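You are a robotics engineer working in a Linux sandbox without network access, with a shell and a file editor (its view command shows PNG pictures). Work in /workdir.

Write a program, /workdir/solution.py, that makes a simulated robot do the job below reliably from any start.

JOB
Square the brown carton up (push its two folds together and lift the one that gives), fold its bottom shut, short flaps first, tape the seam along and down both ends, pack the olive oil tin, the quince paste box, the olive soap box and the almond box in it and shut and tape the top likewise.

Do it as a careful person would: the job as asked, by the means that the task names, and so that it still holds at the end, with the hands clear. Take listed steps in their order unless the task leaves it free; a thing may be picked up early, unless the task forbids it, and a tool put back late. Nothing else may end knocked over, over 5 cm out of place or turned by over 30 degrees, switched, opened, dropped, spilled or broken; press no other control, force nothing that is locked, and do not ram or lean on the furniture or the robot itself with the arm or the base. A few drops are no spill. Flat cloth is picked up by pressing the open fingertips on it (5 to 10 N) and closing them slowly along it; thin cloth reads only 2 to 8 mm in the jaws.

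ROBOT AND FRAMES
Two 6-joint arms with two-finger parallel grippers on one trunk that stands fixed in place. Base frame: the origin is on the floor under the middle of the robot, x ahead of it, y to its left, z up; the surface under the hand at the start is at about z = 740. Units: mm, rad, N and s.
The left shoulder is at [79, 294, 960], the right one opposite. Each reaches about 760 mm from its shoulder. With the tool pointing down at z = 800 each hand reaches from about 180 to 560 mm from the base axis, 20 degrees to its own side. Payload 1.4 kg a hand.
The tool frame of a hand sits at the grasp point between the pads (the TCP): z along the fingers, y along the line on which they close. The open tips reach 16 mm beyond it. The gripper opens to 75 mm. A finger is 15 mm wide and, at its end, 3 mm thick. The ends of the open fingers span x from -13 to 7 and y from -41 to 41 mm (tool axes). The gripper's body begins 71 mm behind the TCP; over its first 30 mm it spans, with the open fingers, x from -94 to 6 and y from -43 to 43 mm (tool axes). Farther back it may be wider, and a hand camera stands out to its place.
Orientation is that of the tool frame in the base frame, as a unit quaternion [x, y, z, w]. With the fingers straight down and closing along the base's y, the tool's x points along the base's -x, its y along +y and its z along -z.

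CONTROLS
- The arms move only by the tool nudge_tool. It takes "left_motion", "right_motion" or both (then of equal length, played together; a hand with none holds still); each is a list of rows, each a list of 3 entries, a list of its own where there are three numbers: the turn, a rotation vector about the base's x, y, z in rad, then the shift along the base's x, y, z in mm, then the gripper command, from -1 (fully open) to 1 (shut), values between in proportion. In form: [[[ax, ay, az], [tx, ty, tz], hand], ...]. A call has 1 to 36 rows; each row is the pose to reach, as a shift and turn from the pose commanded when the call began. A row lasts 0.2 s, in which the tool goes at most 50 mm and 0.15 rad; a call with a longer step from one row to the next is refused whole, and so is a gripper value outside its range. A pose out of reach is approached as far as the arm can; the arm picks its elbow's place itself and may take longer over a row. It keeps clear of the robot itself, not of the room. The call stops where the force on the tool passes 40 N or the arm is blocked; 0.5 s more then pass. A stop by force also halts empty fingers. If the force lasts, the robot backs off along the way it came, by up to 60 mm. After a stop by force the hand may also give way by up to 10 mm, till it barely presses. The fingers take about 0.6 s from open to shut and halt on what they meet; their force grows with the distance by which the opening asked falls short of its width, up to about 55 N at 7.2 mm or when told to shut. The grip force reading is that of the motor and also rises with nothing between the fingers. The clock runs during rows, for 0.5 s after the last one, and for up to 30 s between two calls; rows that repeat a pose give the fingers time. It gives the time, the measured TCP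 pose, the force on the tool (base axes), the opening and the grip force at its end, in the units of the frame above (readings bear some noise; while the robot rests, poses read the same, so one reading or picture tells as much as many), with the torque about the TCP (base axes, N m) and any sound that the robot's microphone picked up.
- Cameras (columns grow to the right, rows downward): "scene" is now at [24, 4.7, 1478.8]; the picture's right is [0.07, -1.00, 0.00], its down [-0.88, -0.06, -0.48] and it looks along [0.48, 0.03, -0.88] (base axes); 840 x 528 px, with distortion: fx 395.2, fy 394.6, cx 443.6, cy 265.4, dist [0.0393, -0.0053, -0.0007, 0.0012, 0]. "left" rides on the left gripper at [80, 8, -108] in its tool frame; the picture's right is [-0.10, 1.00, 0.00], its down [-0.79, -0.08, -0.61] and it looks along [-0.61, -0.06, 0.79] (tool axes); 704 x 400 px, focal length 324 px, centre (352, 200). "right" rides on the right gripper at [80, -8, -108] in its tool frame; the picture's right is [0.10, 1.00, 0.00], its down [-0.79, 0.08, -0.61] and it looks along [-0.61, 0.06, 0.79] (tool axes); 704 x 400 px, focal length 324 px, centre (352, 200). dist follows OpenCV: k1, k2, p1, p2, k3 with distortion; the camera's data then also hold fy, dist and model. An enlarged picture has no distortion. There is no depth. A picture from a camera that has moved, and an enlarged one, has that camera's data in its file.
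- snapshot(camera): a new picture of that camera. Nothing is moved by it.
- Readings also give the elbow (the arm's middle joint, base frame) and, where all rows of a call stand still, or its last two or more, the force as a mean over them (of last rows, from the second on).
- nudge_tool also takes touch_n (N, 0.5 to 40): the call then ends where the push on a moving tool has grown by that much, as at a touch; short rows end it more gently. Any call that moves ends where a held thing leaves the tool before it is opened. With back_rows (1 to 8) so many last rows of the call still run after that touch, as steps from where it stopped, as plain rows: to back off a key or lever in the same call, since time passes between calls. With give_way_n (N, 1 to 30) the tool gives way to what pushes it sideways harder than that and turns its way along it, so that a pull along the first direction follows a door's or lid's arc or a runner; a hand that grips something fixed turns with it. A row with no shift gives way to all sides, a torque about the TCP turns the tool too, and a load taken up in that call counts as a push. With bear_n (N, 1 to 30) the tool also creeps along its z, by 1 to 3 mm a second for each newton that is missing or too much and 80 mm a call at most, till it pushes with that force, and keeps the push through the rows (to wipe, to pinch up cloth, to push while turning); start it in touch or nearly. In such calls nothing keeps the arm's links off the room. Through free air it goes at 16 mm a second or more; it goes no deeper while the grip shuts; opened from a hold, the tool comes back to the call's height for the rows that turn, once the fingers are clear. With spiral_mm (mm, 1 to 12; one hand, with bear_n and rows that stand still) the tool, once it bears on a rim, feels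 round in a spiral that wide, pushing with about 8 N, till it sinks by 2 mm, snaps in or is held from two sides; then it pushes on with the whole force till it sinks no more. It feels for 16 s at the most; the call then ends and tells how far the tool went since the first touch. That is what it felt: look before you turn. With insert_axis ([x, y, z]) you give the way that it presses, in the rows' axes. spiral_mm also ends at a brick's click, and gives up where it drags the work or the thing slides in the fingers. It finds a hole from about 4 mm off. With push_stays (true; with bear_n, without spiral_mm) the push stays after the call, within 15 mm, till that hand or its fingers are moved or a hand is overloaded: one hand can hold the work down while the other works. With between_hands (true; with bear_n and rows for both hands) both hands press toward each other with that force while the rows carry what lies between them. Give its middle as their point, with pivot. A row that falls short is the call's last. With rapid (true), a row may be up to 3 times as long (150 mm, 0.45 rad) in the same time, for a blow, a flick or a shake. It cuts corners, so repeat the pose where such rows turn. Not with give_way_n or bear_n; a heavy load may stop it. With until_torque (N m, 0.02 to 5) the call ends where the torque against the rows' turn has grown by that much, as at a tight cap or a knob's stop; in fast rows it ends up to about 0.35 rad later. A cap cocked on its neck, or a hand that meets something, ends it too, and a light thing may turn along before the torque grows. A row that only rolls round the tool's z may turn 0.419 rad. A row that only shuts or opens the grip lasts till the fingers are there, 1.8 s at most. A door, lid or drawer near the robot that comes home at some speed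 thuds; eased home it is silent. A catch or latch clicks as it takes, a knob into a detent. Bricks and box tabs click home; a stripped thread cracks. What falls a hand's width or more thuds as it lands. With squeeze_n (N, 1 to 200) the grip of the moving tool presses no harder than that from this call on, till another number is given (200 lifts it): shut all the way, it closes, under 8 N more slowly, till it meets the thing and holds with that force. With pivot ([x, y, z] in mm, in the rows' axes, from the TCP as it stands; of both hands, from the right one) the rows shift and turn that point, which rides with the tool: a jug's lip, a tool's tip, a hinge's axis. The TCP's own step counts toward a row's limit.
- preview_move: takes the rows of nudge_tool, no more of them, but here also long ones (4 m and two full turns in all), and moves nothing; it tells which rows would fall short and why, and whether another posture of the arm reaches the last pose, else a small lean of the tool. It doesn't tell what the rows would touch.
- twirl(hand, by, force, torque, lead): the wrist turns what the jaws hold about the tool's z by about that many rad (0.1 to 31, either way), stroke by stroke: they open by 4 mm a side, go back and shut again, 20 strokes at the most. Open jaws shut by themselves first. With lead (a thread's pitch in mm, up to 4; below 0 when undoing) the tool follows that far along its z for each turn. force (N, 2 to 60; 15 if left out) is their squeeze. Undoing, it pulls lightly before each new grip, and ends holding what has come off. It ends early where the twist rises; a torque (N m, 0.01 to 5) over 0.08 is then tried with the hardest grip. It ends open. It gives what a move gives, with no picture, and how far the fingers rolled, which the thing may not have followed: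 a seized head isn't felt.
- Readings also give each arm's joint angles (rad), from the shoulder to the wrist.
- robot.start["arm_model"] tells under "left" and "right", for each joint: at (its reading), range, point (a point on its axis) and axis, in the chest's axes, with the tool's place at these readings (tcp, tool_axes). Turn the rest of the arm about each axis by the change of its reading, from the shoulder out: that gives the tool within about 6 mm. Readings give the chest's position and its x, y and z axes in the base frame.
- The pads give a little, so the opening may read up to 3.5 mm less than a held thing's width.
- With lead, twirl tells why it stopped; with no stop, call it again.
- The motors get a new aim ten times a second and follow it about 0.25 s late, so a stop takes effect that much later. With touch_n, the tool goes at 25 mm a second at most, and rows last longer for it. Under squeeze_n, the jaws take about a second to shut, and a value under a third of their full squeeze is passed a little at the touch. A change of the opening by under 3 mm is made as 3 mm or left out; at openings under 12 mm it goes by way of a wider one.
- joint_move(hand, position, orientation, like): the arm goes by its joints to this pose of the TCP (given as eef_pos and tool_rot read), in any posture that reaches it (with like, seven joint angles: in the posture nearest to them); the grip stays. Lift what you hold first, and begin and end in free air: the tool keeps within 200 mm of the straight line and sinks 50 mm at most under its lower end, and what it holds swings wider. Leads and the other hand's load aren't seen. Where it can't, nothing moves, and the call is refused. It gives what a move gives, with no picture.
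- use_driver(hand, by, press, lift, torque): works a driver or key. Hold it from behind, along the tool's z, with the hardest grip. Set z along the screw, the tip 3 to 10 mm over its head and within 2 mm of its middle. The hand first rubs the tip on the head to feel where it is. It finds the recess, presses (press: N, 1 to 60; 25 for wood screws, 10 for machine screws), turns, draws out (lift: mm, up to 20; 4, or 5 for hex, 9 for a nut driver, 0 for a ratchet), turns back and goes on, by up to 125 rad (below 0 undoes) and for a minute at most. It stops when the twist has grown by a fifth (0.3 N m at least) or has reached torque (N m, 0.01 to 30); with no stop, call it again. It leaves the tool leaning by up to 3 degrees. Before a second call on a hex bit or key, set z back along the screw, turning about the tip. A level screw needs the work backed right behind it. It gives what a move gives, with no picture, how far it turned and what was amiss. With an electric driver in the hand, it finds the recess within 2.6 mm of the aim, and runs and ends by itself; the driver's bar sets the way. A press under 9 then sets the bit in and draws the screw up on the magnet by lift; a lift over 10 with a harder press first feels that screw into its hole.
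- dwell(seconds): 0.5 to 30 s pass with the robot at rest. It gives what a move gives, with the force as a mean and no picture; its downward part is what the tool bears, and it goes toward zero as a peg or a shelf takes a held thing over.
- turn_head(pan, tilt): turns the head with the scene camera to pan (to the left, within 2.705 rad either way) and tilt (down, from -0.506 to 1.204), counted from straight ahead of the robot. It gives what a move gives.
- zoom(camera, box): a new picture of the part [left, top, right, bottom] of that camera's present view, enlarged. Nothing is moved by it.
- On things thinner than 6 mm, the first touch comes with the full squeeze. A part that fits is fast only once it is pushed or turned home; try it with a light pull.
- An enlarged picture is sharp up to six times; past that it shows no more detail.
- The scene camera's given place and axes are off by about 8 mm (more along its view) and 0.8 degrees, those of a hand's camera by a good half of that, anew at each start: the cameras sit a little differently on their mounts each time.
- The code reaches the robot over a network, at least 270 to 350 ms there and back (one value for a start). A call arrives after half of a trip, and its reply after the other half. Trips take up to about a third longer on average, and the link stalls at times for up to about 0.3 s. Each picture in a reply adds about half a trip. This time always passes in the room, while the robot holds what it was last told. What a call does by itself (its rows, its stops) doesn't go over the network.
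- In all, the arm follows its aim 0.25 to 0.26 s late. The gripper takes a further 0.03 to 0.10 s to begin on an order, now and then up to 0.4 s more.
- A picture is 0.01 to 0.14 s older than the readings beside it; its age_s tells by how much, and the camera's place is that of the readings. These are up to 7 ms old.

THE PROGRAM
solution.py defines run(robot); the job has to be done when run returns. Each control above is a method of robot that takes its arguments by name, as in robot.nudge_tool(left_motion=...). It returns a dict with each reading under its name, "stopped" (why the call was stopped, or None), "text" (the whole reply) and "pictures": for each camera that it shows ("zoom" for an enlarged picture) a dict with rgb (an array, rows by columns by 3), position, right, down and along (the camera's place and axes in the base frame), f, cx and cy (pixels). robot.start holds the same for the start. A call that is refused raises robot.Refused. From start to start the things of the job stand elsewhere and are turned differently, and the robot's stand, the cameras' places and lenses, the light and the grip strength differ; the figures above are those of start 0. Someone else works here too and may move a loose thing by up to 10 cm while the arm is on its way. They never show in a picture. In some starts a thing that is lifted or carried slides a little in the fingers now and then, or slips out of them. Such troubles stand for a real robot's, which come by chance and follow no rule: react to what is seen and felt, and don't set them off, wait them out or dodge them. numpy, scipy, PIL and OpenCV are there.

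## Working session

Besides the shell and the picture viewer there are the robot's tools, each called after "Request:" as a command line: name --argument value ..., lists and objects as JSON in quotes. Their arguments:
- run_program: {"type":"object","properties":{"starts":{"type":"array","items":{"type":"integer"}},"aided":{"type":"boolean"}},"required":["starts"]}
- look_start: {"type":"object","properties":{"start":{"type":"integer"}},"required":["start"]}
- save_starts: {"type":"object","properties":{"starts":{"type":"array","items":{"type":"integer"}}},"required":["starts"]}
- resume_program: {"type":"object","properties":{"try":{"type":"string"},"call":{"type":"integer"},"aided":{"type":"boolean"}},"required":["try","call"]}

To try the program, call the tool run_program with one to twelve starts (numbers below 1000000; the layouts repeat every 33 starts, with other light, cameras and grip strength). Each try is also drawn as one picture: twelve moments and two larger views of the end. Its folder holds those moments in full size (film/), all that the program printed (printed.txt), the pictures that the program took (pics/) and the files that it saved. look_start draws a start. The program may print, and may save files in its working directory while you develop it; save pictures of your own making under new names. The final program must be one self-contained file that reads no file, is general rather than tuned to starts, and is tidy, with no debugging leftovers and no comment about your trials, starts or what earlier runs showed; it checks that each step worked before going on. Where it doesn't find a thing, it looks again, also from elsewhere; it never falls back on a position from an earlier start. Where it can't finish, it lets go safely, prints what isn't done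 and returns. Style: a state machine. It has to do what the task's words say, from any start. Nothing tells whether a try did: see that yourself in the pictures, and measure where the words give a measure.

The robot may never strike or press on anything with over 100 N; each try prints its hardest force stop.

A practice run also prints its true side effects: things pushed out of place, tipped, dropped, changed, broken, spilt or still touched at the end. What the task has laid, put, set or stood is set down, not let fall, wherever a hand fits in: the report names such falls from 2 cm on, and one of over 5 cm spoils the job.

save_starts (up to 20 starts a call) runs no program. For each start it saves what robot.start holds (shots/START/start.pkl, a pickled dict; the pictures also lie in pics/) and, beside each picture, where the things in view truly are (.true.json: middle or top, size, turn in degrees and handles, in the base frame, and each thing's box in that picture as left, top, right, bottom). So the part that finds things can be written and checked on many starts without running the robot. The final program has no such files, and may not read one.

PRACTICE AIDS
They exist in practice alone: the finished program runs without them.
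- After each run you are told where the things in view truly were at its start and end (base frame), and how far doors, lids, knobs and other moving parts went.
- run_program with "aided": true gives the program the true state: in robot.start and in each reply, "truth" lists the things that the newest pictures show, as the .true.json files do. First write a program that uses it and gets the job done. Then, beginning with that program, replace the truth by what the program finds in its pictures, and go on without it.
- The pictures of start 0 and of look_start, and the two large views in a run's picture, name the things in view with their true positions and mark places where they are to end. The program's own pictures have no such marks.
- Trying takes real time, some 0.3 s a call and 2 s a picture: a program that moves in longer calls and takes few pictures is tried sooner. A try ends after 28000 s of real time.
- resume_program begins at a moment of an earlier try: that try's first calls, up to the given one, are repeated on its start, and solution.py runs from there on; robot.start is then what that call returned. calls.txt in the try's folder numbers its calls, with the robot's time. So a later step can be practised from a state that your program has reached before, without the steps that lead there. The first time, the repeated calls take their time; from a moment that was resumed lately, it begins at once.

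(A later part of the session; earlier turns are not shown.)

```bash
cd /workdir && ls && wc -l src/* && cat mk dv lg tl sh
```

```text
__pycache__
cm
dev
dv
lg
m.png
m1.png
m2.png
mk
mk.sh
montage.py
pics
pm
runs
sh
shots
solution.py
src
start0
tl
zc
zs
   351 src/a_base.py
    60 src/b_pic.py
   349 src/c_find.py
    90 src/d_eyes.py
   157 src/e_plan.py
   631 src/f_moves.py
   409 src/g_job.py
    11 src/x_cal.py
   102 src/z_dev.py
  2160 total
#!/bin/bash
# usage: mk parts...   builds solution.py from src
cd /workdir
( for f in "$@"; do cat src/$f.py; done ) > solution.py
python3 -m py_compile solution.py
#!/bin/bash
# dv [stop state] [run call [state]]: builds the practice program
cd /workdir; r=""; [ -n "$2" ] && r=$(ls -d /workdir/runs/$2* | head -1)
cat src/{a_base,b_pic,c_find,d_eyes,e_plan,f_moves,g_job,z_dev}.py > solution.py
echo "STOP='$1'; RESUME=('$r',${3:-0},'$4'); FIX=${FIX:-1}; TROUBLES=${TR:-1}" >> solution.py; python3 -m py_compile solution.py
#!/bin/bash
# lg run [lines] : condensed log
for d in /workdir/runs/$1*; do echo "== $(basename $d)"; python3 - $d/log.txt ${2:-200} "${3:-}" <<'P'
import sys,re
out=[];prev=None
for l in open(sys.argv[1]):
    l=l.rstrip()
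    if re.search(r'heard: rip(, rip)*$',l) or '^^^' in l or not l.strip(): continue
    if l.startswith('  T ') or l.startswith('    gun') and 'BAD' not in l: continue
    if l.startswith('    gun') and 'BAD' not in l or 'roller err' in l: continue
    l=re.sub(r'out of reach, approached as far as the arm can: row \d+ \(','OOR(',l); l=re.sub(r'\(hand on something outside\).*|\(the readings.*| and [\d.]+ rad\)|\(1 is at the shoulder\)','',l)
    if 'BAD' not in l: l=re.sub(r'err \[.*?\] |t90|\b(r|l|b)w=\d+','',l)
    l=re.sub(r'\s+',' ',l).replace('[ ','[').replace('. ',' ').replace('.]',']').replace('carton [','[')
    k=re.sub(r'[\d.]+','',l)
    if k==prev and 'OOR' in l: continue
    prev=k
    if re.match(r'\w+: ',l): l='!! '+l[:60]
    if l.startswith('[') : out.append(re.sub(r' t\d+\]',']',l))
    elif out: out[-1]+=' |'+l[:150]
if sys.argv[3]: out=[o for o in out if re.search(sys.argv[3],o)]
print('\n'.join(o[:330] for o in out[-int(sys.argv[2]):]))
P
done
#!/bin/bash
# tl run [n]: taping log
for d in /workdir/runs/$1*; do echo "== $(basename $d)"; grep -v -E 'heard: [a-z, ]*$' $d/log.txt | tail -${2:-60} | cut -c1-170 | sed 's/  */ /g; s/\. / /g; s/\.\]/]/g; s/\[ /[/g'; done
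#!/usr/bin/env python3
# sh run cols width call...   montage of the pictures of these calls (fN: film frame; run:call switches the run)
import sys,glob; sys.path.insert(0,'/workdir/dev')
from h import *
r=sys.argv[1]; ims=[]
for c in sys.argv[4:]:
    if ':' in c: r,c=c.split(':')
    if c[0]=='f': fs=[(sorted(glob.glob(f'/workdir/runs/{r}*/film/*'))[int(c[1:])],c)]
    else:
        a,_,b=c.partition('-'); fs=[(s['file'],f"{s['run'][9:]} {s['n']} {s['tag']}") for s in shots(r) if int(a)<=s['n']<=int(b or a)]
    for f,t in fs:
        im=np.array(Image.open(f).convert('RGB')); w=int(sys.argv[3]); ims.append(label(cv2.resize(im,(w,im.shape[0]*w//im.shape[1]),interpolation=cv2.INTER_AREA),t))
save(ims,int(sys.argv[2]))
```

```bash
cd /workdir && cat src/a_base.py
```

```text
"""Squares up the brown carton, tapes its bottom, packs the four goods and tapes its top.

Lengths are in mm, forces in N and angles in degrees, all in the robot's base frame unless said otherwise.
"""
import re
from contextlib import suppress
from itertools import product
from typing import NamedTuple

import cv2
import numpy as np
from scipy import ndimage
from scipy.optimize import least_squares
from scipy.spatial.transform import Rotation

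# ---------------------------------------------------------------------------------------------- geometry

TABLE = 740.0
X, Y, Z = np.eye(3)
SIDE = {'left': 1.0, 'right': -1.0}
ramp = np.interp


class Trouble(Exception):
    """A step did not go as planned."""


def vec(*values):
    return np.array(values, float)


def norm(v):
    return float(np.linalg.norm(v))


def unit(v):
    return np.asarray(v, float) / norm(v)


def sin(angle):
    return np.sin(np.radians(angle))


def cos(angle):
    return np.cos(np.radians(angle))


def bearing(v):
    return float(np.degrees(np.arctan2(v[1], v[0])))


def wrap(angle, period=360):
    return (angle + period / 2) % period - period / 2


def rot_x(angle):
    c, s = cos(angle), sin(angle)
    return np.array([[1, 0, 0], [0, c, -s], [0, s, c]])


def rot_y(angle):
    c, s = cos(angle), sin(angle)
    return np.array([[c, 0, s], [0, 1, 0], [-s, 0, c]])


def rot_z(angle):
    c, s = cos(angle), sin(angle)
    return np.array([[c, -s, 0], [s, c, 0], [0, 0, 1]])


def rot(axis, angle):
    return Rotation.from_rotvec(unit(axis) * np.radians(angle)).as_matrix()


def rotvec(matrix):
    return Rotation.from_matrix(matrix).as_rotvec()


class Place(NamedTuple):
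    """Where the middle of a thing is, seen from above, and how the thing is turned."""
    x: float
    y: float
    yaw: float

    @property
    def xy(self):
        return vec(self.x, self.y)

    @property
    def R(self):
        return rot_z(self.yaw)

    def at(self, x, y, z):
        """The point with these coordinates in the thing's axes; z is the height over the floor."""
        return vec(self.x, self.y, 0) + self.R @ vec(x, y, z)

    def local(self, points):
        return (np.asarray(points) - vec(self.x, self.y, 0)) @ self.R

    def shifted(self, x, y, yaw=0.0):
        return Place(*self.at(x, y, 0)[:2], self.yaw + yaw)

    def toward(self, other, share):
        return Place(*(np.array(self) + (np.array(other) - np.array(self)) * share))

    def near(self, other, mm, degrees):
        return norm(self.xy - other.xy) <= mm and abs(wrap(self.yaw - other.yaw, 180)) <= degrees


class Pose(NamedTuple):
    """A pose of the tool and the opening of its fingers (None: as it is)."""
    p: np.ndarray
    R: np.ndarray
    gap: float = None

    def moved(self, shift):
        return self._replace(p=self.p + shift)

    def opened(self, gap):
        return self._replace(gap=gap)

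    @property
    def tips(self):
        return self.p + self.R[:, 2] * TIP


# ---------------------------------------------------------------------------------------------- the arms

TIP = 16.0
OPEN, SHUT = 75.0, 0.0
DOWN = rot_y(180)
SHOULDER = {hand: vec(60, 300 * side, 960) for hand, side in SIDE.items()}
UPPER_ARM, FOREARM, WRIST = 264.0, np.hypot(245, 60), 74.0
ELBOW_BEND = bearing((245, 60))
HAND = vec(44, 0, 166.3)
JOINT_MIN = np.degrees([-2.583, -1.536, 0.035, -1.536, 0.035, -2.059])
JOINT_MAX = np.degrees([3.019, 2.059, 3.054, 1.536, 3.107, 2.059])
JOINT_STIFFNESS = np.radians([80, 80, 80, 10, 10, 10])  # N m a degree


def forward(hand, q):
    """The tool's pose at these joint angles, and the places of shoulder, elbow and wrist."""
    mirror = -SIDE[hand]
    base = rot_z(mirror * q[0])
    shoulder = SHOULDER[hand] + base @ X * 20
    elbow = shoulder + base @ rot_y(q[1]) @ Z * UPPER_ARM
    wrist = elbow + base @ rot_y(q[1] + q[2] - ELBOW_BEND) @ Z * FOREARM
    pitched = base @ rot_y(q[1] + q[2] + q[3])
    centre = wrist + pitched @ Z * WRIST
    R = pitched @ rot_x(mirror * (q[4] - 90)) @ rot_z(mirror * q[5])
    return Pose(centre + R @ HAND, R), (shoulder, elbow, wrist, centre)


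def inverse(hand, pose):
    """Joint angles for a pose (None if it is too far) and the degrees left to the nearest limit."""
    mirror = -SIDE[hand]
    d = pose.p - pose.R @ HAND - SHOULDER[hand]
    swing = bearing(d)
    M = rot_z(-swing) @ pose.R
    pitch = wrap(bearing((M[2, 2], M[0, 2])) - 123) + 123
    yaw = -np.degrees(np.arcsin(np.clip(M[1, 2], -1, 1)))
    roll = bearing((rot_x(-yaw) @ rot_y(-pitch) @ M)[:, 0])
    out, up = norm(d[:2]) - 20 - WRIST * sin(pitch), d[2] - WRIST * cos(pitch)
    lack = np.hypot(out, up) - UPPER_ARM - FOREARM
    if lack > 0:
        return None, -1 - lack
    bend = np.degrees(np.arccos(max(-1, (out ** 2 + up ** 2 - UPPER_ARM ** 2 - FOREARM ** 2)
                                    / (2 * UPPER_ARM * FOREARM))))
    lift = bearing((up, out)) - bearing((UPPER_ARM + FOREARM * cos(bend), FOREARM * sin(bend)))
    elbow = bend + ELBOW_BEND
    q = vec(mirror * swing, lift, elbow, pitch - lift - elbow, mirror * yaw + 90, mirror * roll)
    return q, min(np.min(q - JOINT_MIN), np.min(JOINT_MAX - q), bend)


def margin(hand, pose):
    return inverse(hand, pose)[1]


def reachable(hand, pose):
    """The pose itself, or one near it that the arm can take."""
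    q, left = inverse(hand, pose)
    if left >= 1.7:
        return pose
    while q is None or q[2] - ELBOW_BEND < 3:
        pose = pose.moved(-2 * unit(pose.p - pose.R @ HAND - SHOULDER[hand]))
        q, left = inverse(hand, pose)
    return forward(hand, np.clip(q, JOINT_MIN + 1.8, JOINT_MAX - 1.8))[0].opened(pose.gap)


def loaded(hand, pose, *loads):
    """The command under which the soft arm rests at the pose while it exerts the loads (force, point)."""
    pose = reachable(hand, pose)
    q = inverse(hand, pose)[0]
    force = sum(f for f, _ in loads)
    moment = sum(np.cross(point - pose.p, f) for f, point in loads)
    torques = []
    for step in np.degrees(np.eye(6) * 1e-5):
        other = forward(hand, q + step)[0]
        torques.append(((other.p - pose.p) @ force + rotvec(other.R @ pose.R.T) @ moment) / 1e-2)
    return forward(hand, q + vec(*torques) / JOINT_STIFFNESS)[0].opened(pose.gap)


def tips_at(point, R, gap=None):
    return Pose(point - R[:, 2] * TIP, R, gap)


def pressing(hand, point, R, force, gap=None):
    """The command that makes the fingertips push with a force at a point."""
    return loaded(hand, tips_at(point, R, gap), (force, point))


def aim(heading, tilt, lean=0.0):
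    """The tool tilted from straight down toward a heading, and leaned sideways."""
    return rot_z(heading) @ rot_x(lean) @ rot_y(-tilt) @ DOWN


def outward(hand, point):
    return bearing(point[:2] - SHOULDER[hand][:2])


def upright(hand, point, R, least=0.0, spare=7.0, bend=0.0):
    """R, tilted away from the shoulder as little as it takes to put the fingertips at a point."""
    axis = -rot_z(outward(hand, point)) @ Y
    for tilt in np.arange(least, 72):
        tilted = rot(axis, tilt) @ R
        q, left = inverse(hand, tips_at(point, tilted))
        if left > spare and q[2] > ELBOW_BEND + bend:
            break
    return tilted


def hull(pose):
    """Points on the outline of a hand."""
    half = (OPEN if pose.gap is None else pose.gap) / 2 + 3
    points = [(-44 + 40 * cos(a), 40 * sin(a), z) for a in range(0, 360, 60) for z in (-110, -170, -210)]
    for s in (-1, 1):
        for t in (0, 0.3, 0.6, 1):
            points += [(-13 - 79 * t, s * (half + 10 * t), 16 - 70 * t), (7, s * (half + 28 * t), 16 - 76 * t)]
        points += [(x, 43 * s, z) for x in (-94, -44, 6) for z in (-73, -101)]
        points += [(x, 30 * s, z) for x in (65, 100) for z in (-105, -140)]
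    return pose.p + np.array(points) @ pose.R.T


class Arms:
    """Moves the hands along waypoints and keeps track of what they were last told."""

    def __init__(self, robot):
        self.robot = robot
        self.reply = robot.start
        self.told = {hand: self.pose(hand) for hand in SIDE}
        self.adrift, self.sounds = set(), set()

    def pose(self, hand):
        return Pose(vec(*self.reply[hand + '_eef_pos']),
                    Rotation.from_quat(self.reply[hand + '_tool_rot']).as_matrix(), self.gap(hand))

    def gap(self, hand):
        return self.reply[hand + '_grip_width']

    def force(self, hand):
        return vec(*self.reply[hand + '_contact_force'])

    def heard(self):
        """The sounds of the tape since this was last asked."""
        sounds, self.sounds = self.sounds, set()
        return sounds

    def lag(self, hand):
        return self.told[hand].p - self.pose(hand).p

    def move(self, paths, speed=150, turn=35, hold=0, **options):
        """Takes each hand through its pose or list of poses, in step, and rests for `hold` rows."""
        rows = self._rows(paths, min(speed * 0.2, 48), min(turn * 0.2, 8.3), hold)
        while any(rows.values()):
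            motions = {hand + '_motion': [self._row(hand, pose) for pose in poses[:36]] for hand, poses in rows.items()}
            try:
                self.reply = self.robot.nudge_tool(**motions, **options)
            except self.robot.Refused as refusal:
                raise Trouble(f'a move was refused: {refusal}')
            self.sounds.update(re.findall(r'\b(?:rip|snap)\b', self.reply['text']))
            short = re.search(r'out of reach.*?row (\d+).*?short by ([\d.]+) mm', self.reply['text'])
            done = int(short[1]) if short else 36
            self.told.update({hand: poses[:done][-1] for hand, poses in rows.items()})
            rows = {hand: poses[done:] for hand, poses in rows.items()}
            if self.reply['stopped']:
                self.told = {hand: self.pose(hand).opened(pose.gap) for hand, pose in self.told.items()}
                self.adrift.update(SIDE)
                raise Trouble(self.reply['stopped'])
            if short:
                self.adrift.update(rows)
                if float(short[2]) > 25:
                    raise Trouble('a pose was out of reach')

    def _row(self, hand, pose):
        start = self.told[hand]
        return [rotvec(pose.R @ start.R.T).tolist(), (pose.p - start.p).tolist(),
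                float(np.clip(1 - 2 * pose.gap / OPEN, -1, 1))]

    def _rows(self, paths, step, turn, hold):
        paths = {hand: [path] if isinstance(path, Pose) else list(path) for hand, path in paths.items()}
        last = {hand: self.told[hand] for hand in paths}
        rows = {hand: [] for hand in paths}
        for k in range(max(map(len, paths.values()))):
            goals = {hand: reachable(hand, path[min(k, len(path) - 1)]) for hand, path in paths.items()}
            turns = {hand: rotvec(goals[hand].R @ last[hand].R.T) for hand in paths}
            count = int(np.ceil(max(0.5, *(norm(goals[hand].p - last[hand].p) / step for hand in paths),
                                    *(np.degrees(norm(v)) / turn for v in turns.values()))))
            for hand, goal in goals.items():
                start = last[hand]
                gap = start.gap if goal.gap is None else goal.gap
                for share in np.arange(1, count + 1) / count:
                    R = Rotation.from_rotvec(turns[hand] * share).as_matrix() @ start.R
                    rows[hand].append(reachable(hand, Pose(start.p + (goal.p - start.p) * share, R, gap)))
                last[hand] = goal.opened(gap)
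        return {hand: poses + poses[-1:] * hold for hand, poses in rows.items()}

    def grip(self, gaps, hold=3, squeeze=200):
        self.move({hand: self.told[hand].opened(gap) for hand, gap in gaps.items()}, hold=hold, squeeze_n=squeeze)

    def anchor(self, hand):
        """Makes the command known again after a stop; the hand must be in free air."""
        if hand in self.adrift:
            pose = self.told[hand]
            self.reply = self.robot.joint_move(hand=hand, position=pose.p.tolist(),
                                               orientation=Rotation.from_matrix(pose.R).as_quat().tolist())
            self.adrift.discard(hand)

    def travel(self, goals, height, speed=200, turn=41, hold=1, **options):
        """Takes the hands to their goals by way of the joints, lifted over `height` (a function of points)."""
        self.move({hand: self._arch(hand, goal, height) for hand, goal in goals.items()}, speed, turn, hold, **options)

    def _arch(self, hand, goal, height, steps=12):
        start = self.told[hand]
        q0, q1 = (inverse(hand, reachable(hand, pose))[0] for pose in (start, goal))
        gap = start.gap if goal.gap is None else goal.gap
        poses = [forward(hand, q0 + (q1 - q0) * share)[0].opened(gap) for share in np.linspace(0, 1, steps + 1)]
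        lifts = vec(*(max(0, np.max(height(points) - points[:, 2])) for points in map(hull, poses)))
        lifts[[0, -1]] = 0
        index = np.arange(steps + 1)
        for k in np.flatnonzero(lifts):
            lifts = np.maximum(lifts, ramp(index, [0, k, steps], [0, lifts[k], 0]))
        return [pose.moved(Z * lift) for pose, lift in zip(poses[1:], lifts[1:])]


def rest_pose(hand, heading):
    """A pose to the side, from which the arm hides nothing of the table."""
    heading *= SIDE[hand]
    return Pose(SHOULDER[hand] + rot_z(heading) @ vec(330, 0, 50), aim(heading, 25), SHUT)


REST = {'left': rest_pose('left', 40), 'right': rest_pose('right', 50)}
```

```bash
cd /workdir && cat src/g_job.py
```

```text
# ---------------------------------------------------------------------------------------------- the job

class End(NamedTuple):
    """An end of the carton while it is up, and how the carton is handled then."""
    name: str
    hinge: float
    short_limits: dict
    folding: Place
    taping: Place


BOTTOM = End('bottom', 916.5, {'left': 152, 'right': 152}, Place(470, -80, 6), Place(430, -72, 53))
TOP = End('top', 843.0, {'left': 152, 'right': 108}, Place(474, -80, 4), Place(452, -72, 52))
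TUMBLING = Place(460, -40, 10)
FLAPS_UP, SHORT_BENT = (0, 0, 0, 0), (0, 0, 30, 30)
SHORT_IN, LONG_IN, TAPED = (0, 0, 90, 90), (47, 47, 90, 90), (90, 90, 90, 90)


class Job:
    """The state machine. Each state looks, checks what was done before, acts, and names the next state."""

    VISITS = {'clear': 20, 'fetch': 9, 'pack': 30, 'take_gun': 16, 'turn_over': 8}

    def __init__(self, robot):
        self.arms, self.eyes = Arms(robot), Eyes(robot)
        self.gun = TapeGun(self.arms)
        self.corner = self.work = self.parking = self.gun_place = self.gun_home = self.carton = self.doubted = None
        self.card, self.goods, self.shape, self.tries = [], {}, [FLAT], {}
        self.end, self.flaps, self.opening, self.far, self.strips = BOTTOM, FLAPS_UP, 0.0, 780.0, 0
        self.whole = self.sealed = False

    def run(self):
        state, visits = 'survey', {}
        while state:
            key = state, self.end.name
            visits[key] = visits.get(key, 0) + 1
            if visits[key] > self.VISITS.get(state, 6):
                print(f'Not done: the job stopped at "{state}".')
                return
            try:
                state = self.step(state)
            except Trouble as trouble:
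                print(f'{state}: {trouble}')
                self.let_go()
        print('Done.')

    def step(self, state):
        return getattr(self, state)()

    # ---- moving about

    def height(self, points):
        """How high a hand must keep at these points on its way."""
        heights = np.full(len(points), TABLE + 65)
        if self.carton:
            corners, local = np.concatenate(self.shape), self.carton.local(points)
            over = np.all((local > corners.min(0) - 25) & (local < corners.max(0) + 25), axis=1, where=(True, True, False))
            heights[over] = max(corners[:, 2].max() + 25, TABLE + 65)
        return heights

    def go(self, goals, **options):
        self.arms.travel(goals, self.height, **options)

    def rest(self):
        """Takes the hands out of the view. With the tape gun, the right one waits beyond the carton's right end."""
        poses = dict(REST)
        if self.gun.held():
            poses['right'] = self.gun.over(Top(self.end.taping, self.end.hinge), -185, 65, 86)
        goals = {hand: pose for hand, pose in poses.items() if norm(self.arms.told[hand].p - pose.p) > 1}
        if goals:
            self.go(goals, turn=29 if self.gun.held() else 41)
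        for hand in goals:
            self.arms.anchor(hand)

    def let_go(self):
        """Takes the load off, opens the fingers and draws the hands back. The tape gun stays in the hand."""
        arms = self.arms
        slack = {hand: arms.pose(hand).opened(min(arms.gap(hand) + 25, OPEN)) for hand in SIDE}
        if self.gun.held():
            slack['right'] = slack['right'].opened(SHUT)
        with suppress(Trouble):
            arms.move(slack, hold=3, squeeze_n=200)
            arms.move({hand: pose.moved(45 * Z - 30 * pose.R[:, 2]) for hand, pose in slack.items()}, speed=80)
        with suppress(Trouble):
            self.rest()

    def approach(self, goals, solids, **options):
        """Takes the hands to a thing that was just seen. Tells whether it is still there."""
        before = self.eyes.last
        self.go(goals, **options)
        inner = before.mask(solids)
        bared = np.sum(inner * self.eyes.again().table * (1 - before.tinted(160, 214, 0.05)))
        corners = np.concatenate(solids)
        confirmed = np.shape(self.doubted) == corners.shape and np.abs(self.doubted - corners).max() < 6
        moved = bared > 6 * before.mm(corners[0]) * np.sqrt(inner.sum()) and not confirmed
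        self.doubted = corners if moved else None
        return not moved

    # ---- looking

    def solids(self, but=None):
        things = {good: placed(place, [good.solid()]) for good, place in self.goods.items()}
        things['card'] = self.card
        if self.carton:
            things['carton'] = placed(self.carton, self.shape)
        if self.gun_place:
            things['gun'] = self.gun.solids() if self.gun.held() else gun_solids(self.gun_place)
        return [solid for thing, solids in things.items() if thing != but for solid in solids]

    def hidden(self, view, but=None):
        """Where in a view a thing can't be: on another one, or off the table."""
        near, left = self.corner
        overhang = 10 if but in GOODS else 90
        bench = block((near - overhang, left - 1350, TABLE), (near + 600, left + overhang / 2, TABLE + 50))
        return np.maximum(1 - view.mask([bench]), view.mask(self.solids(but), 3 * view.mm(bench[0])))

    def search(self, name, finder, least, around=None):
        """Runs a finder on a close view round some solids, then on whole views with the head turned about."""
        views = [lambda: self.eyes.close_up(np.concatenate(around), 50)] if around else []
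        for look in views + [lambda pan=pan: self.eyes.view(pan) for pan in (0.0, -0.45, 0.45)]:
            grade, *found = finder(look())
            if grade > least:
                return found
        raise Trouble(f'the {name} is not to be seen')

    def see_flat(self):
        self.carton, = self.search('flat carton', lambda view: find_flat(view, self.hidden(view, 'carton')), 0.7,
                                   self.carton and placed(self.carton, [FLAT]))

    def see_gun(self):
        self.gun_place, = self.search('tape gun', lambda view: find_gun(view, self.hidden(view, 'gun')), 0.4,
                                      self.gun_place and gun_solids(self.gun_place))

    def see_good(self, good, view=None):
        def finder(view):
            hidden = self.hidden(view, good)
            found = find_good(view, good, hidden, [self.goods[good].xy] if good in self.goods else [])
            return found if found[0] > 0.6 else find_good(view, good, hidden)

        grade, place = finder(view) if view else (0, None)
        if grade < 0.55:
            last = good in self.goods and placed(self.goods[good], [good.solid()])
            place, = self.search(good.name, finder, 0.5, last)
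        self.goods[good] = place

    def see_goods(self, goods):
        view = self.eyes.view()
        for good in sorted(goods, key=(ALMOND, TIN, QUINCE, SOAP).index):
            self.see_good(good, view)

    def fit(self, view, shape, values=(), steps=()):
        starts = [(self.carton.x + x, self.carton.y + y, self.carton.yaw + yaw, *values)
                  for x in range(-100, 101, 50) for y in range(-100, 101, 50) for yaw in (-30, 0, 30)]
        return fit_carton(view, self.hidden(view, 'carton'), shape, starts, steps)

    def see_carton(self, shape, values=(), steps=()):
        """Finds the opened carton by the outline that shape(*values) gives it."""
        self.rest()
        self.carton, values = self.search('carton', lambda view: self.fit(view, shape, values, steps), 0.6,
                                          placed(self.carton, shape(*values)))
        self.shape = shape(*values)
        return values

    def see_standing(self):
        self.see_carton(lambda: standing(self.end.hinge, self.flaps))
        return Top(self.carton, self.end.hinge)

    def see_long_flaps(self):
        angle, = self.see_carton(lambda angle: standing(self.end.hinge, (angle, angle, 90, 90)), [70], [12])
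        self.flaps = TAPED if angle > 72 else LONG_IN

    def on_its_side(self, otherwise):
        """Finds the carton, and tells whether its outline is that of one on its side or the other."""
        def finder(view):
            return max((*self.fit(view, lambda: shape)[:2], shape is ON_SIDE) for shape in (ON_SIDE, otherwise))

        self.rest()
        self.carton, lying = self.search('carton', finder, 0.6, placed(self.carton, ON_SIDE + otherwise))
        self.shape = ON_SIDE if lying else otherwise
        return lying

    def see_roller(self):
        roller, G = self.gun.felt()
        grade, place = find_roller(self.eyes.close_up(np.concatenate(self.gun.solids()), 60), roller, G)
        return place if grade > 0.6 else None

    # ---- steps that several states share

    def shift_good(self, shift):
        good, goal, carried = shift
        self.see_good(good)
        start = self.goods[good]
        if carried:
            if self.take_good(good):
                put_down(self.arms, good, goal)
                self.goods[good] = goal
        else:
            nearer = start.local(SHOULDER['left'])[:2]
            spot = unit(nearer) * vec(good.length - 36, good.width - 36) / 2 * ramp(norm(nearer), [640, 700], [0, 1])
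            track = [start.toward(goal, share).at(*spot, TABLE + good.height) for share in np.linspace(0, 1, 7)]
            if self.approach({'left': drag_pose('left', track[0] + 60 * Z)}, placed(start, [good.solid()])):
                drag(self.arms, {'left': track}, 8)
                self.goods[good] = goal

    def take_good(self, good):
        place = self.goods[good]
        there = self.approach({'left': grasp_pose(place, TABLE + good.height + 65).opened(OPEN)}, placed(place, [good.solid()]))
        if there:
            take(self.arms, good, place)
        return there

    def brought(self, goal, mm=16, degrees=7):
        """Tells whether the standing carton is at a place, and moves it there if it is not."""
        tries = self.tries.get(goal, 0)
        if self.carton.near(goal, mm + 3 * tries, degrees + tries):
            return True
        self.tries[goal] = tries + 1
        if self.end is TOP and self.carton.near(goal, 35, 12):
            goal = self.carton.toward(goal, 1.6)
        body, top, clamp = placed(self.carton, self.shape[:1]), Top(self.carton, self.end.hinge), Clamp(self.arms, 0, 885, 8.5)
        if self.end is TOP and self.approach({'left': top.towing(self.flaps[1], 36, back=65)}, body):
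            tow(self.arms, top, self.flaps[1], goal)
            self.carton = goal
        if self.end is BOTTOM and self.approach(clamp.hover(self.carton), body):
            clamp.slide(self.carton, goal)
            self.carton = goal
        return False

    # ---- the states

    def survey(self):
        self.rest()
        self.eyes.calibrate()
        view = self.eyes.view()
        self.corner = find_table(view)
        self.see_flat()
        self.card = find_card(view, view.mask(self.solids('card')))
        self.far = min([780] + [corners[:, 0].min() - 6 for corners in self.card])
        self.see_gun()
        self.gun_home = self.gun_place
        self.see_goods(GOODS)
        gun_side = np.concatenate(gun_solids(self.gun_place))[:, 1].max()
        self.work = Place(min(508, self.far - 128), max(np.clip(self.corner[1] - 440, -105, -60), gun_side + 285), 0)
        self.parking = Parking(self.corner, self.work, flat_patch(self.carton), [])
        return 'clear'

    def clear(self):
        """Puts the goods aside."""
        self.rest()
        self.see_goods(self.goods)
        shift = self.parking.next_shift(self.goods)
        if shift is None:
            return 'fetch'
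        self.shift_good(shift)
        return 'clear'

    def fetch(self):
        """Slides the flat carton between the hands."""
        self.rest()
        self.see_flat()
        start, goal = self.carton, self.work.shifted(0, -75)
        if start.near(goal, 18, 6):
            return 'square'
        route = flat_route(start, goal, self.far, np.concatenate(gun_solids(self.gun_place))[:, 1].max() + 15)
        across = rot_z(-(start.yaw + route[-1].yaw) / 2)[:2, 1] * 95
        spots = {hand: across * side for hand, side in SIDE.items()}
        if left_reach(start.shifted(*spots['left'])) > 690:
            spots, route = {'right': (0, 0)}, [place._replace(yaw=start.yaw) for place in route[:5]]
        tracks = {hand: [place.at(*spot, TABLE + 10) for place in [start] + route] for hand, spot in spots.items()}
        if self.approach({hand: drag_pose(hand, track[0] + 70 * Z) for hand, track in tracks.items()}, placed(start, [FLAT])):
            drag(self.arms, tracks, 7)
            self.carton = route[-1]
        return 'fetch'

    def square(self):
        wall = self.carton.shifted(0, 0 if self.opening else 75)
        squaring = Squaring(self.arms, wall, self.opening)
        if not self.approach(squaring.hover(), placed(self.carton, self.shape)):
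            return 'stand' if self.opening else 'fetch'
        squaring.run()
        self.carton, self.shape = wall.shifted(0, 15), sleeve(80)
        return 'stand'

    def stand(self):
        self.opening, = self.see_carton(sleeve, [80], [8])
        if self.opening < 12:
            self.carton, self.shape, self.opening = self.carton.shifted(0, -75), [FLAT], 0.0
            return 'fetch'
        if self.opening < 75:
            return 'square'
        if self.approach({hand: end_flap_pose(hand, self.carton, self.opening, 55, 125) for hand in SIDE},
                         placed(self.carton, self.shape)):
            stand_up(self.arms, self.carton, self.opening, BOTTOM.folding)
            self.carton, self.shape = BOTTOM.folding, standing(BOTTOM.hinge, FLAPS_UP)
            return 'start_short'
        return 'stand'

    def start_short(self):
        top = self.see_standing()
        if self.approach({hand: top.fork(hand, 0, off=20, up=40) for hand in SIDE}, placed(self.carton, self.shape[:1])):
            start_short(self.arms, top)
            self.flaps = SHORT_BENT
            return 'fold_short'
        return 'start_short'

    def fold_short(self):
        top = self.see_standing()
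        if (self.end is BOTTOM or self.brought(self.end.folding)) and self.approach(
                {hand: top.short_flap(hand, 0, off=30) for hand in SIDE}, placed(self.carton, self.shape[:1])):
            fold_short(self.arms, top, self.end.short_limits)
            self.flaps = SHORT_IN
            return 'fold_long'
        return 'fold_short'

    def fold_long(self):
        top = self.see_standing()
        if self.approach({'left': top.pinch(0, 50, back=65), 'right': top.prod(-62, 45)}, placed(self.carton, self.shape[:1])):
            fold_long(self.arms, top)
            self.flaps = LONG_IN
            return 'take_gun'
        return 'fold_long'

    def take_gun(self):
        if self.gun.held():
            return 'lay_gun' if self.sealed else 'tape'
        self.see_standing()
        if self.sealed or (self.end is TOP and self.flaps == TAPED) or self.brought(self.end.taping, 20, 8):
            self.see_gun()
            if self.approach({'right': self.gun.over_handle(self.gun_place)}, gun_solids(self.gun_place)[:1]):
                self.gun.take(self.gun_place)
        return 'take_gun'

    def tape(self):
        self.rest()
        if not self.gun.held() or (roller := self.see_roller()) is None:
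            return 'lay_gun'
        self.gun.correct(roller)
        eye = self.eyes.last.eye
        self.see_long_flaps()
        if not self.carton.near(self.end.taping, 45, 13):
            return 'lay_gun'
        top = Top(self.carton, self.end.hinge)
        if not self.approach({'left': top.astride(100, 0, gap=OPEN)}, placed(self.carton, self.shape[:1])):
            return 'tape'
        self.strips += 1
        self.whole = Taping(self.gun, top, eye, min(5.3 + 0.7 * self.strips, 7.5)).run()
        return 'check_tape'

    def check_tape(self):
        self.see_long_flaps()
        holds = self.flaps == TAPED and tape_holds(self.eyes.last, self.carton, self.end.hinge)
        self.sealed = holds and (self.whole or self.strips >= 4)
        return 'lay_gun' if self.sealed else 'tape'

    def lay_gun(self):
        if self.gun.held():
            self.gun.unbend()
            berth = self.gun.berth(self.gun_home)
            self.go({'right': self.gun.lying(berth, 100)}, turn=29)
            self.gun.lay(berth, self.gun_home)
        self.rest()
        self.see_gun()
        if not (self.sealed and self.gun_place.shifted(*GUN_CENTRE).near(self.gun_home.shifted(*GUN_CENTRE), 40, 25)):
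            return 'take_gun'
        return 'turn_over' if self.end is BOTTOM else None

    def turn_over(self):
        if self.on_its_side(standing(BOTTOM.hinge, TAPED)):
            return 'turn_upright'
        clamp, goal = Clamp(self.arms, -50, 860, 12), TUMBLING.shifted(-40, 0)
        if self.brought(TUMBLING, 30, 12) and self.approach(clamp.hover(self.carton), placed(self.carton, self.shape[:1])):
            clamp.tumble(self.carton, goal.shifted(47, 0), 950, 870)
            self.carton, self.shape = goal, ON_SIDE
        return 'turn_over'

    def turn_upright(self):
        clamp, goal, upright_shape = Clamp(self.arms, -35, 803, 11), Place(440, -10, 4), standing(TOP.hinge, FLAPS_UP)
        if self.on_its_side(upright_shape):
            if self.approach(clamp.hover(self.carton), placed(self.carton, self.shape)):
                clamp.tumble(self.carton, goal.shifted(20, 0), 878, 830)
                self.carton, self.shape = goal, upright_shape
            return 'turn_upright'
        self.end, self.flaps, self.strips, self.sealed = TOP, FLAPS_UP, 0, False
        patch = Patch(*PACKING, HALF_WIDE, HALF_LONG + 5)
        self.parking = Parking(self.corner, None, patch, [patch])
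        return 'pack'

    def pack(self):
        self.see_standing()
        if not self.goods:
            return 'fold_short'
        if self.brought(PACKING, 14, 6):
            self.see_goods(self.goods)
            shift = self.parking.next_shift(self.goods)
            good = next(good for good in GOODS if good in self.goods)
            if shift:
                self.shift_good(shift)
            else:
                self.see_good(good)
                if self.take_good(good):
                    stow(self.arms, good, self.carton)
                    del self.goods[good]
        return 'pack'


def run(robot):
    Job(robot).run()
```

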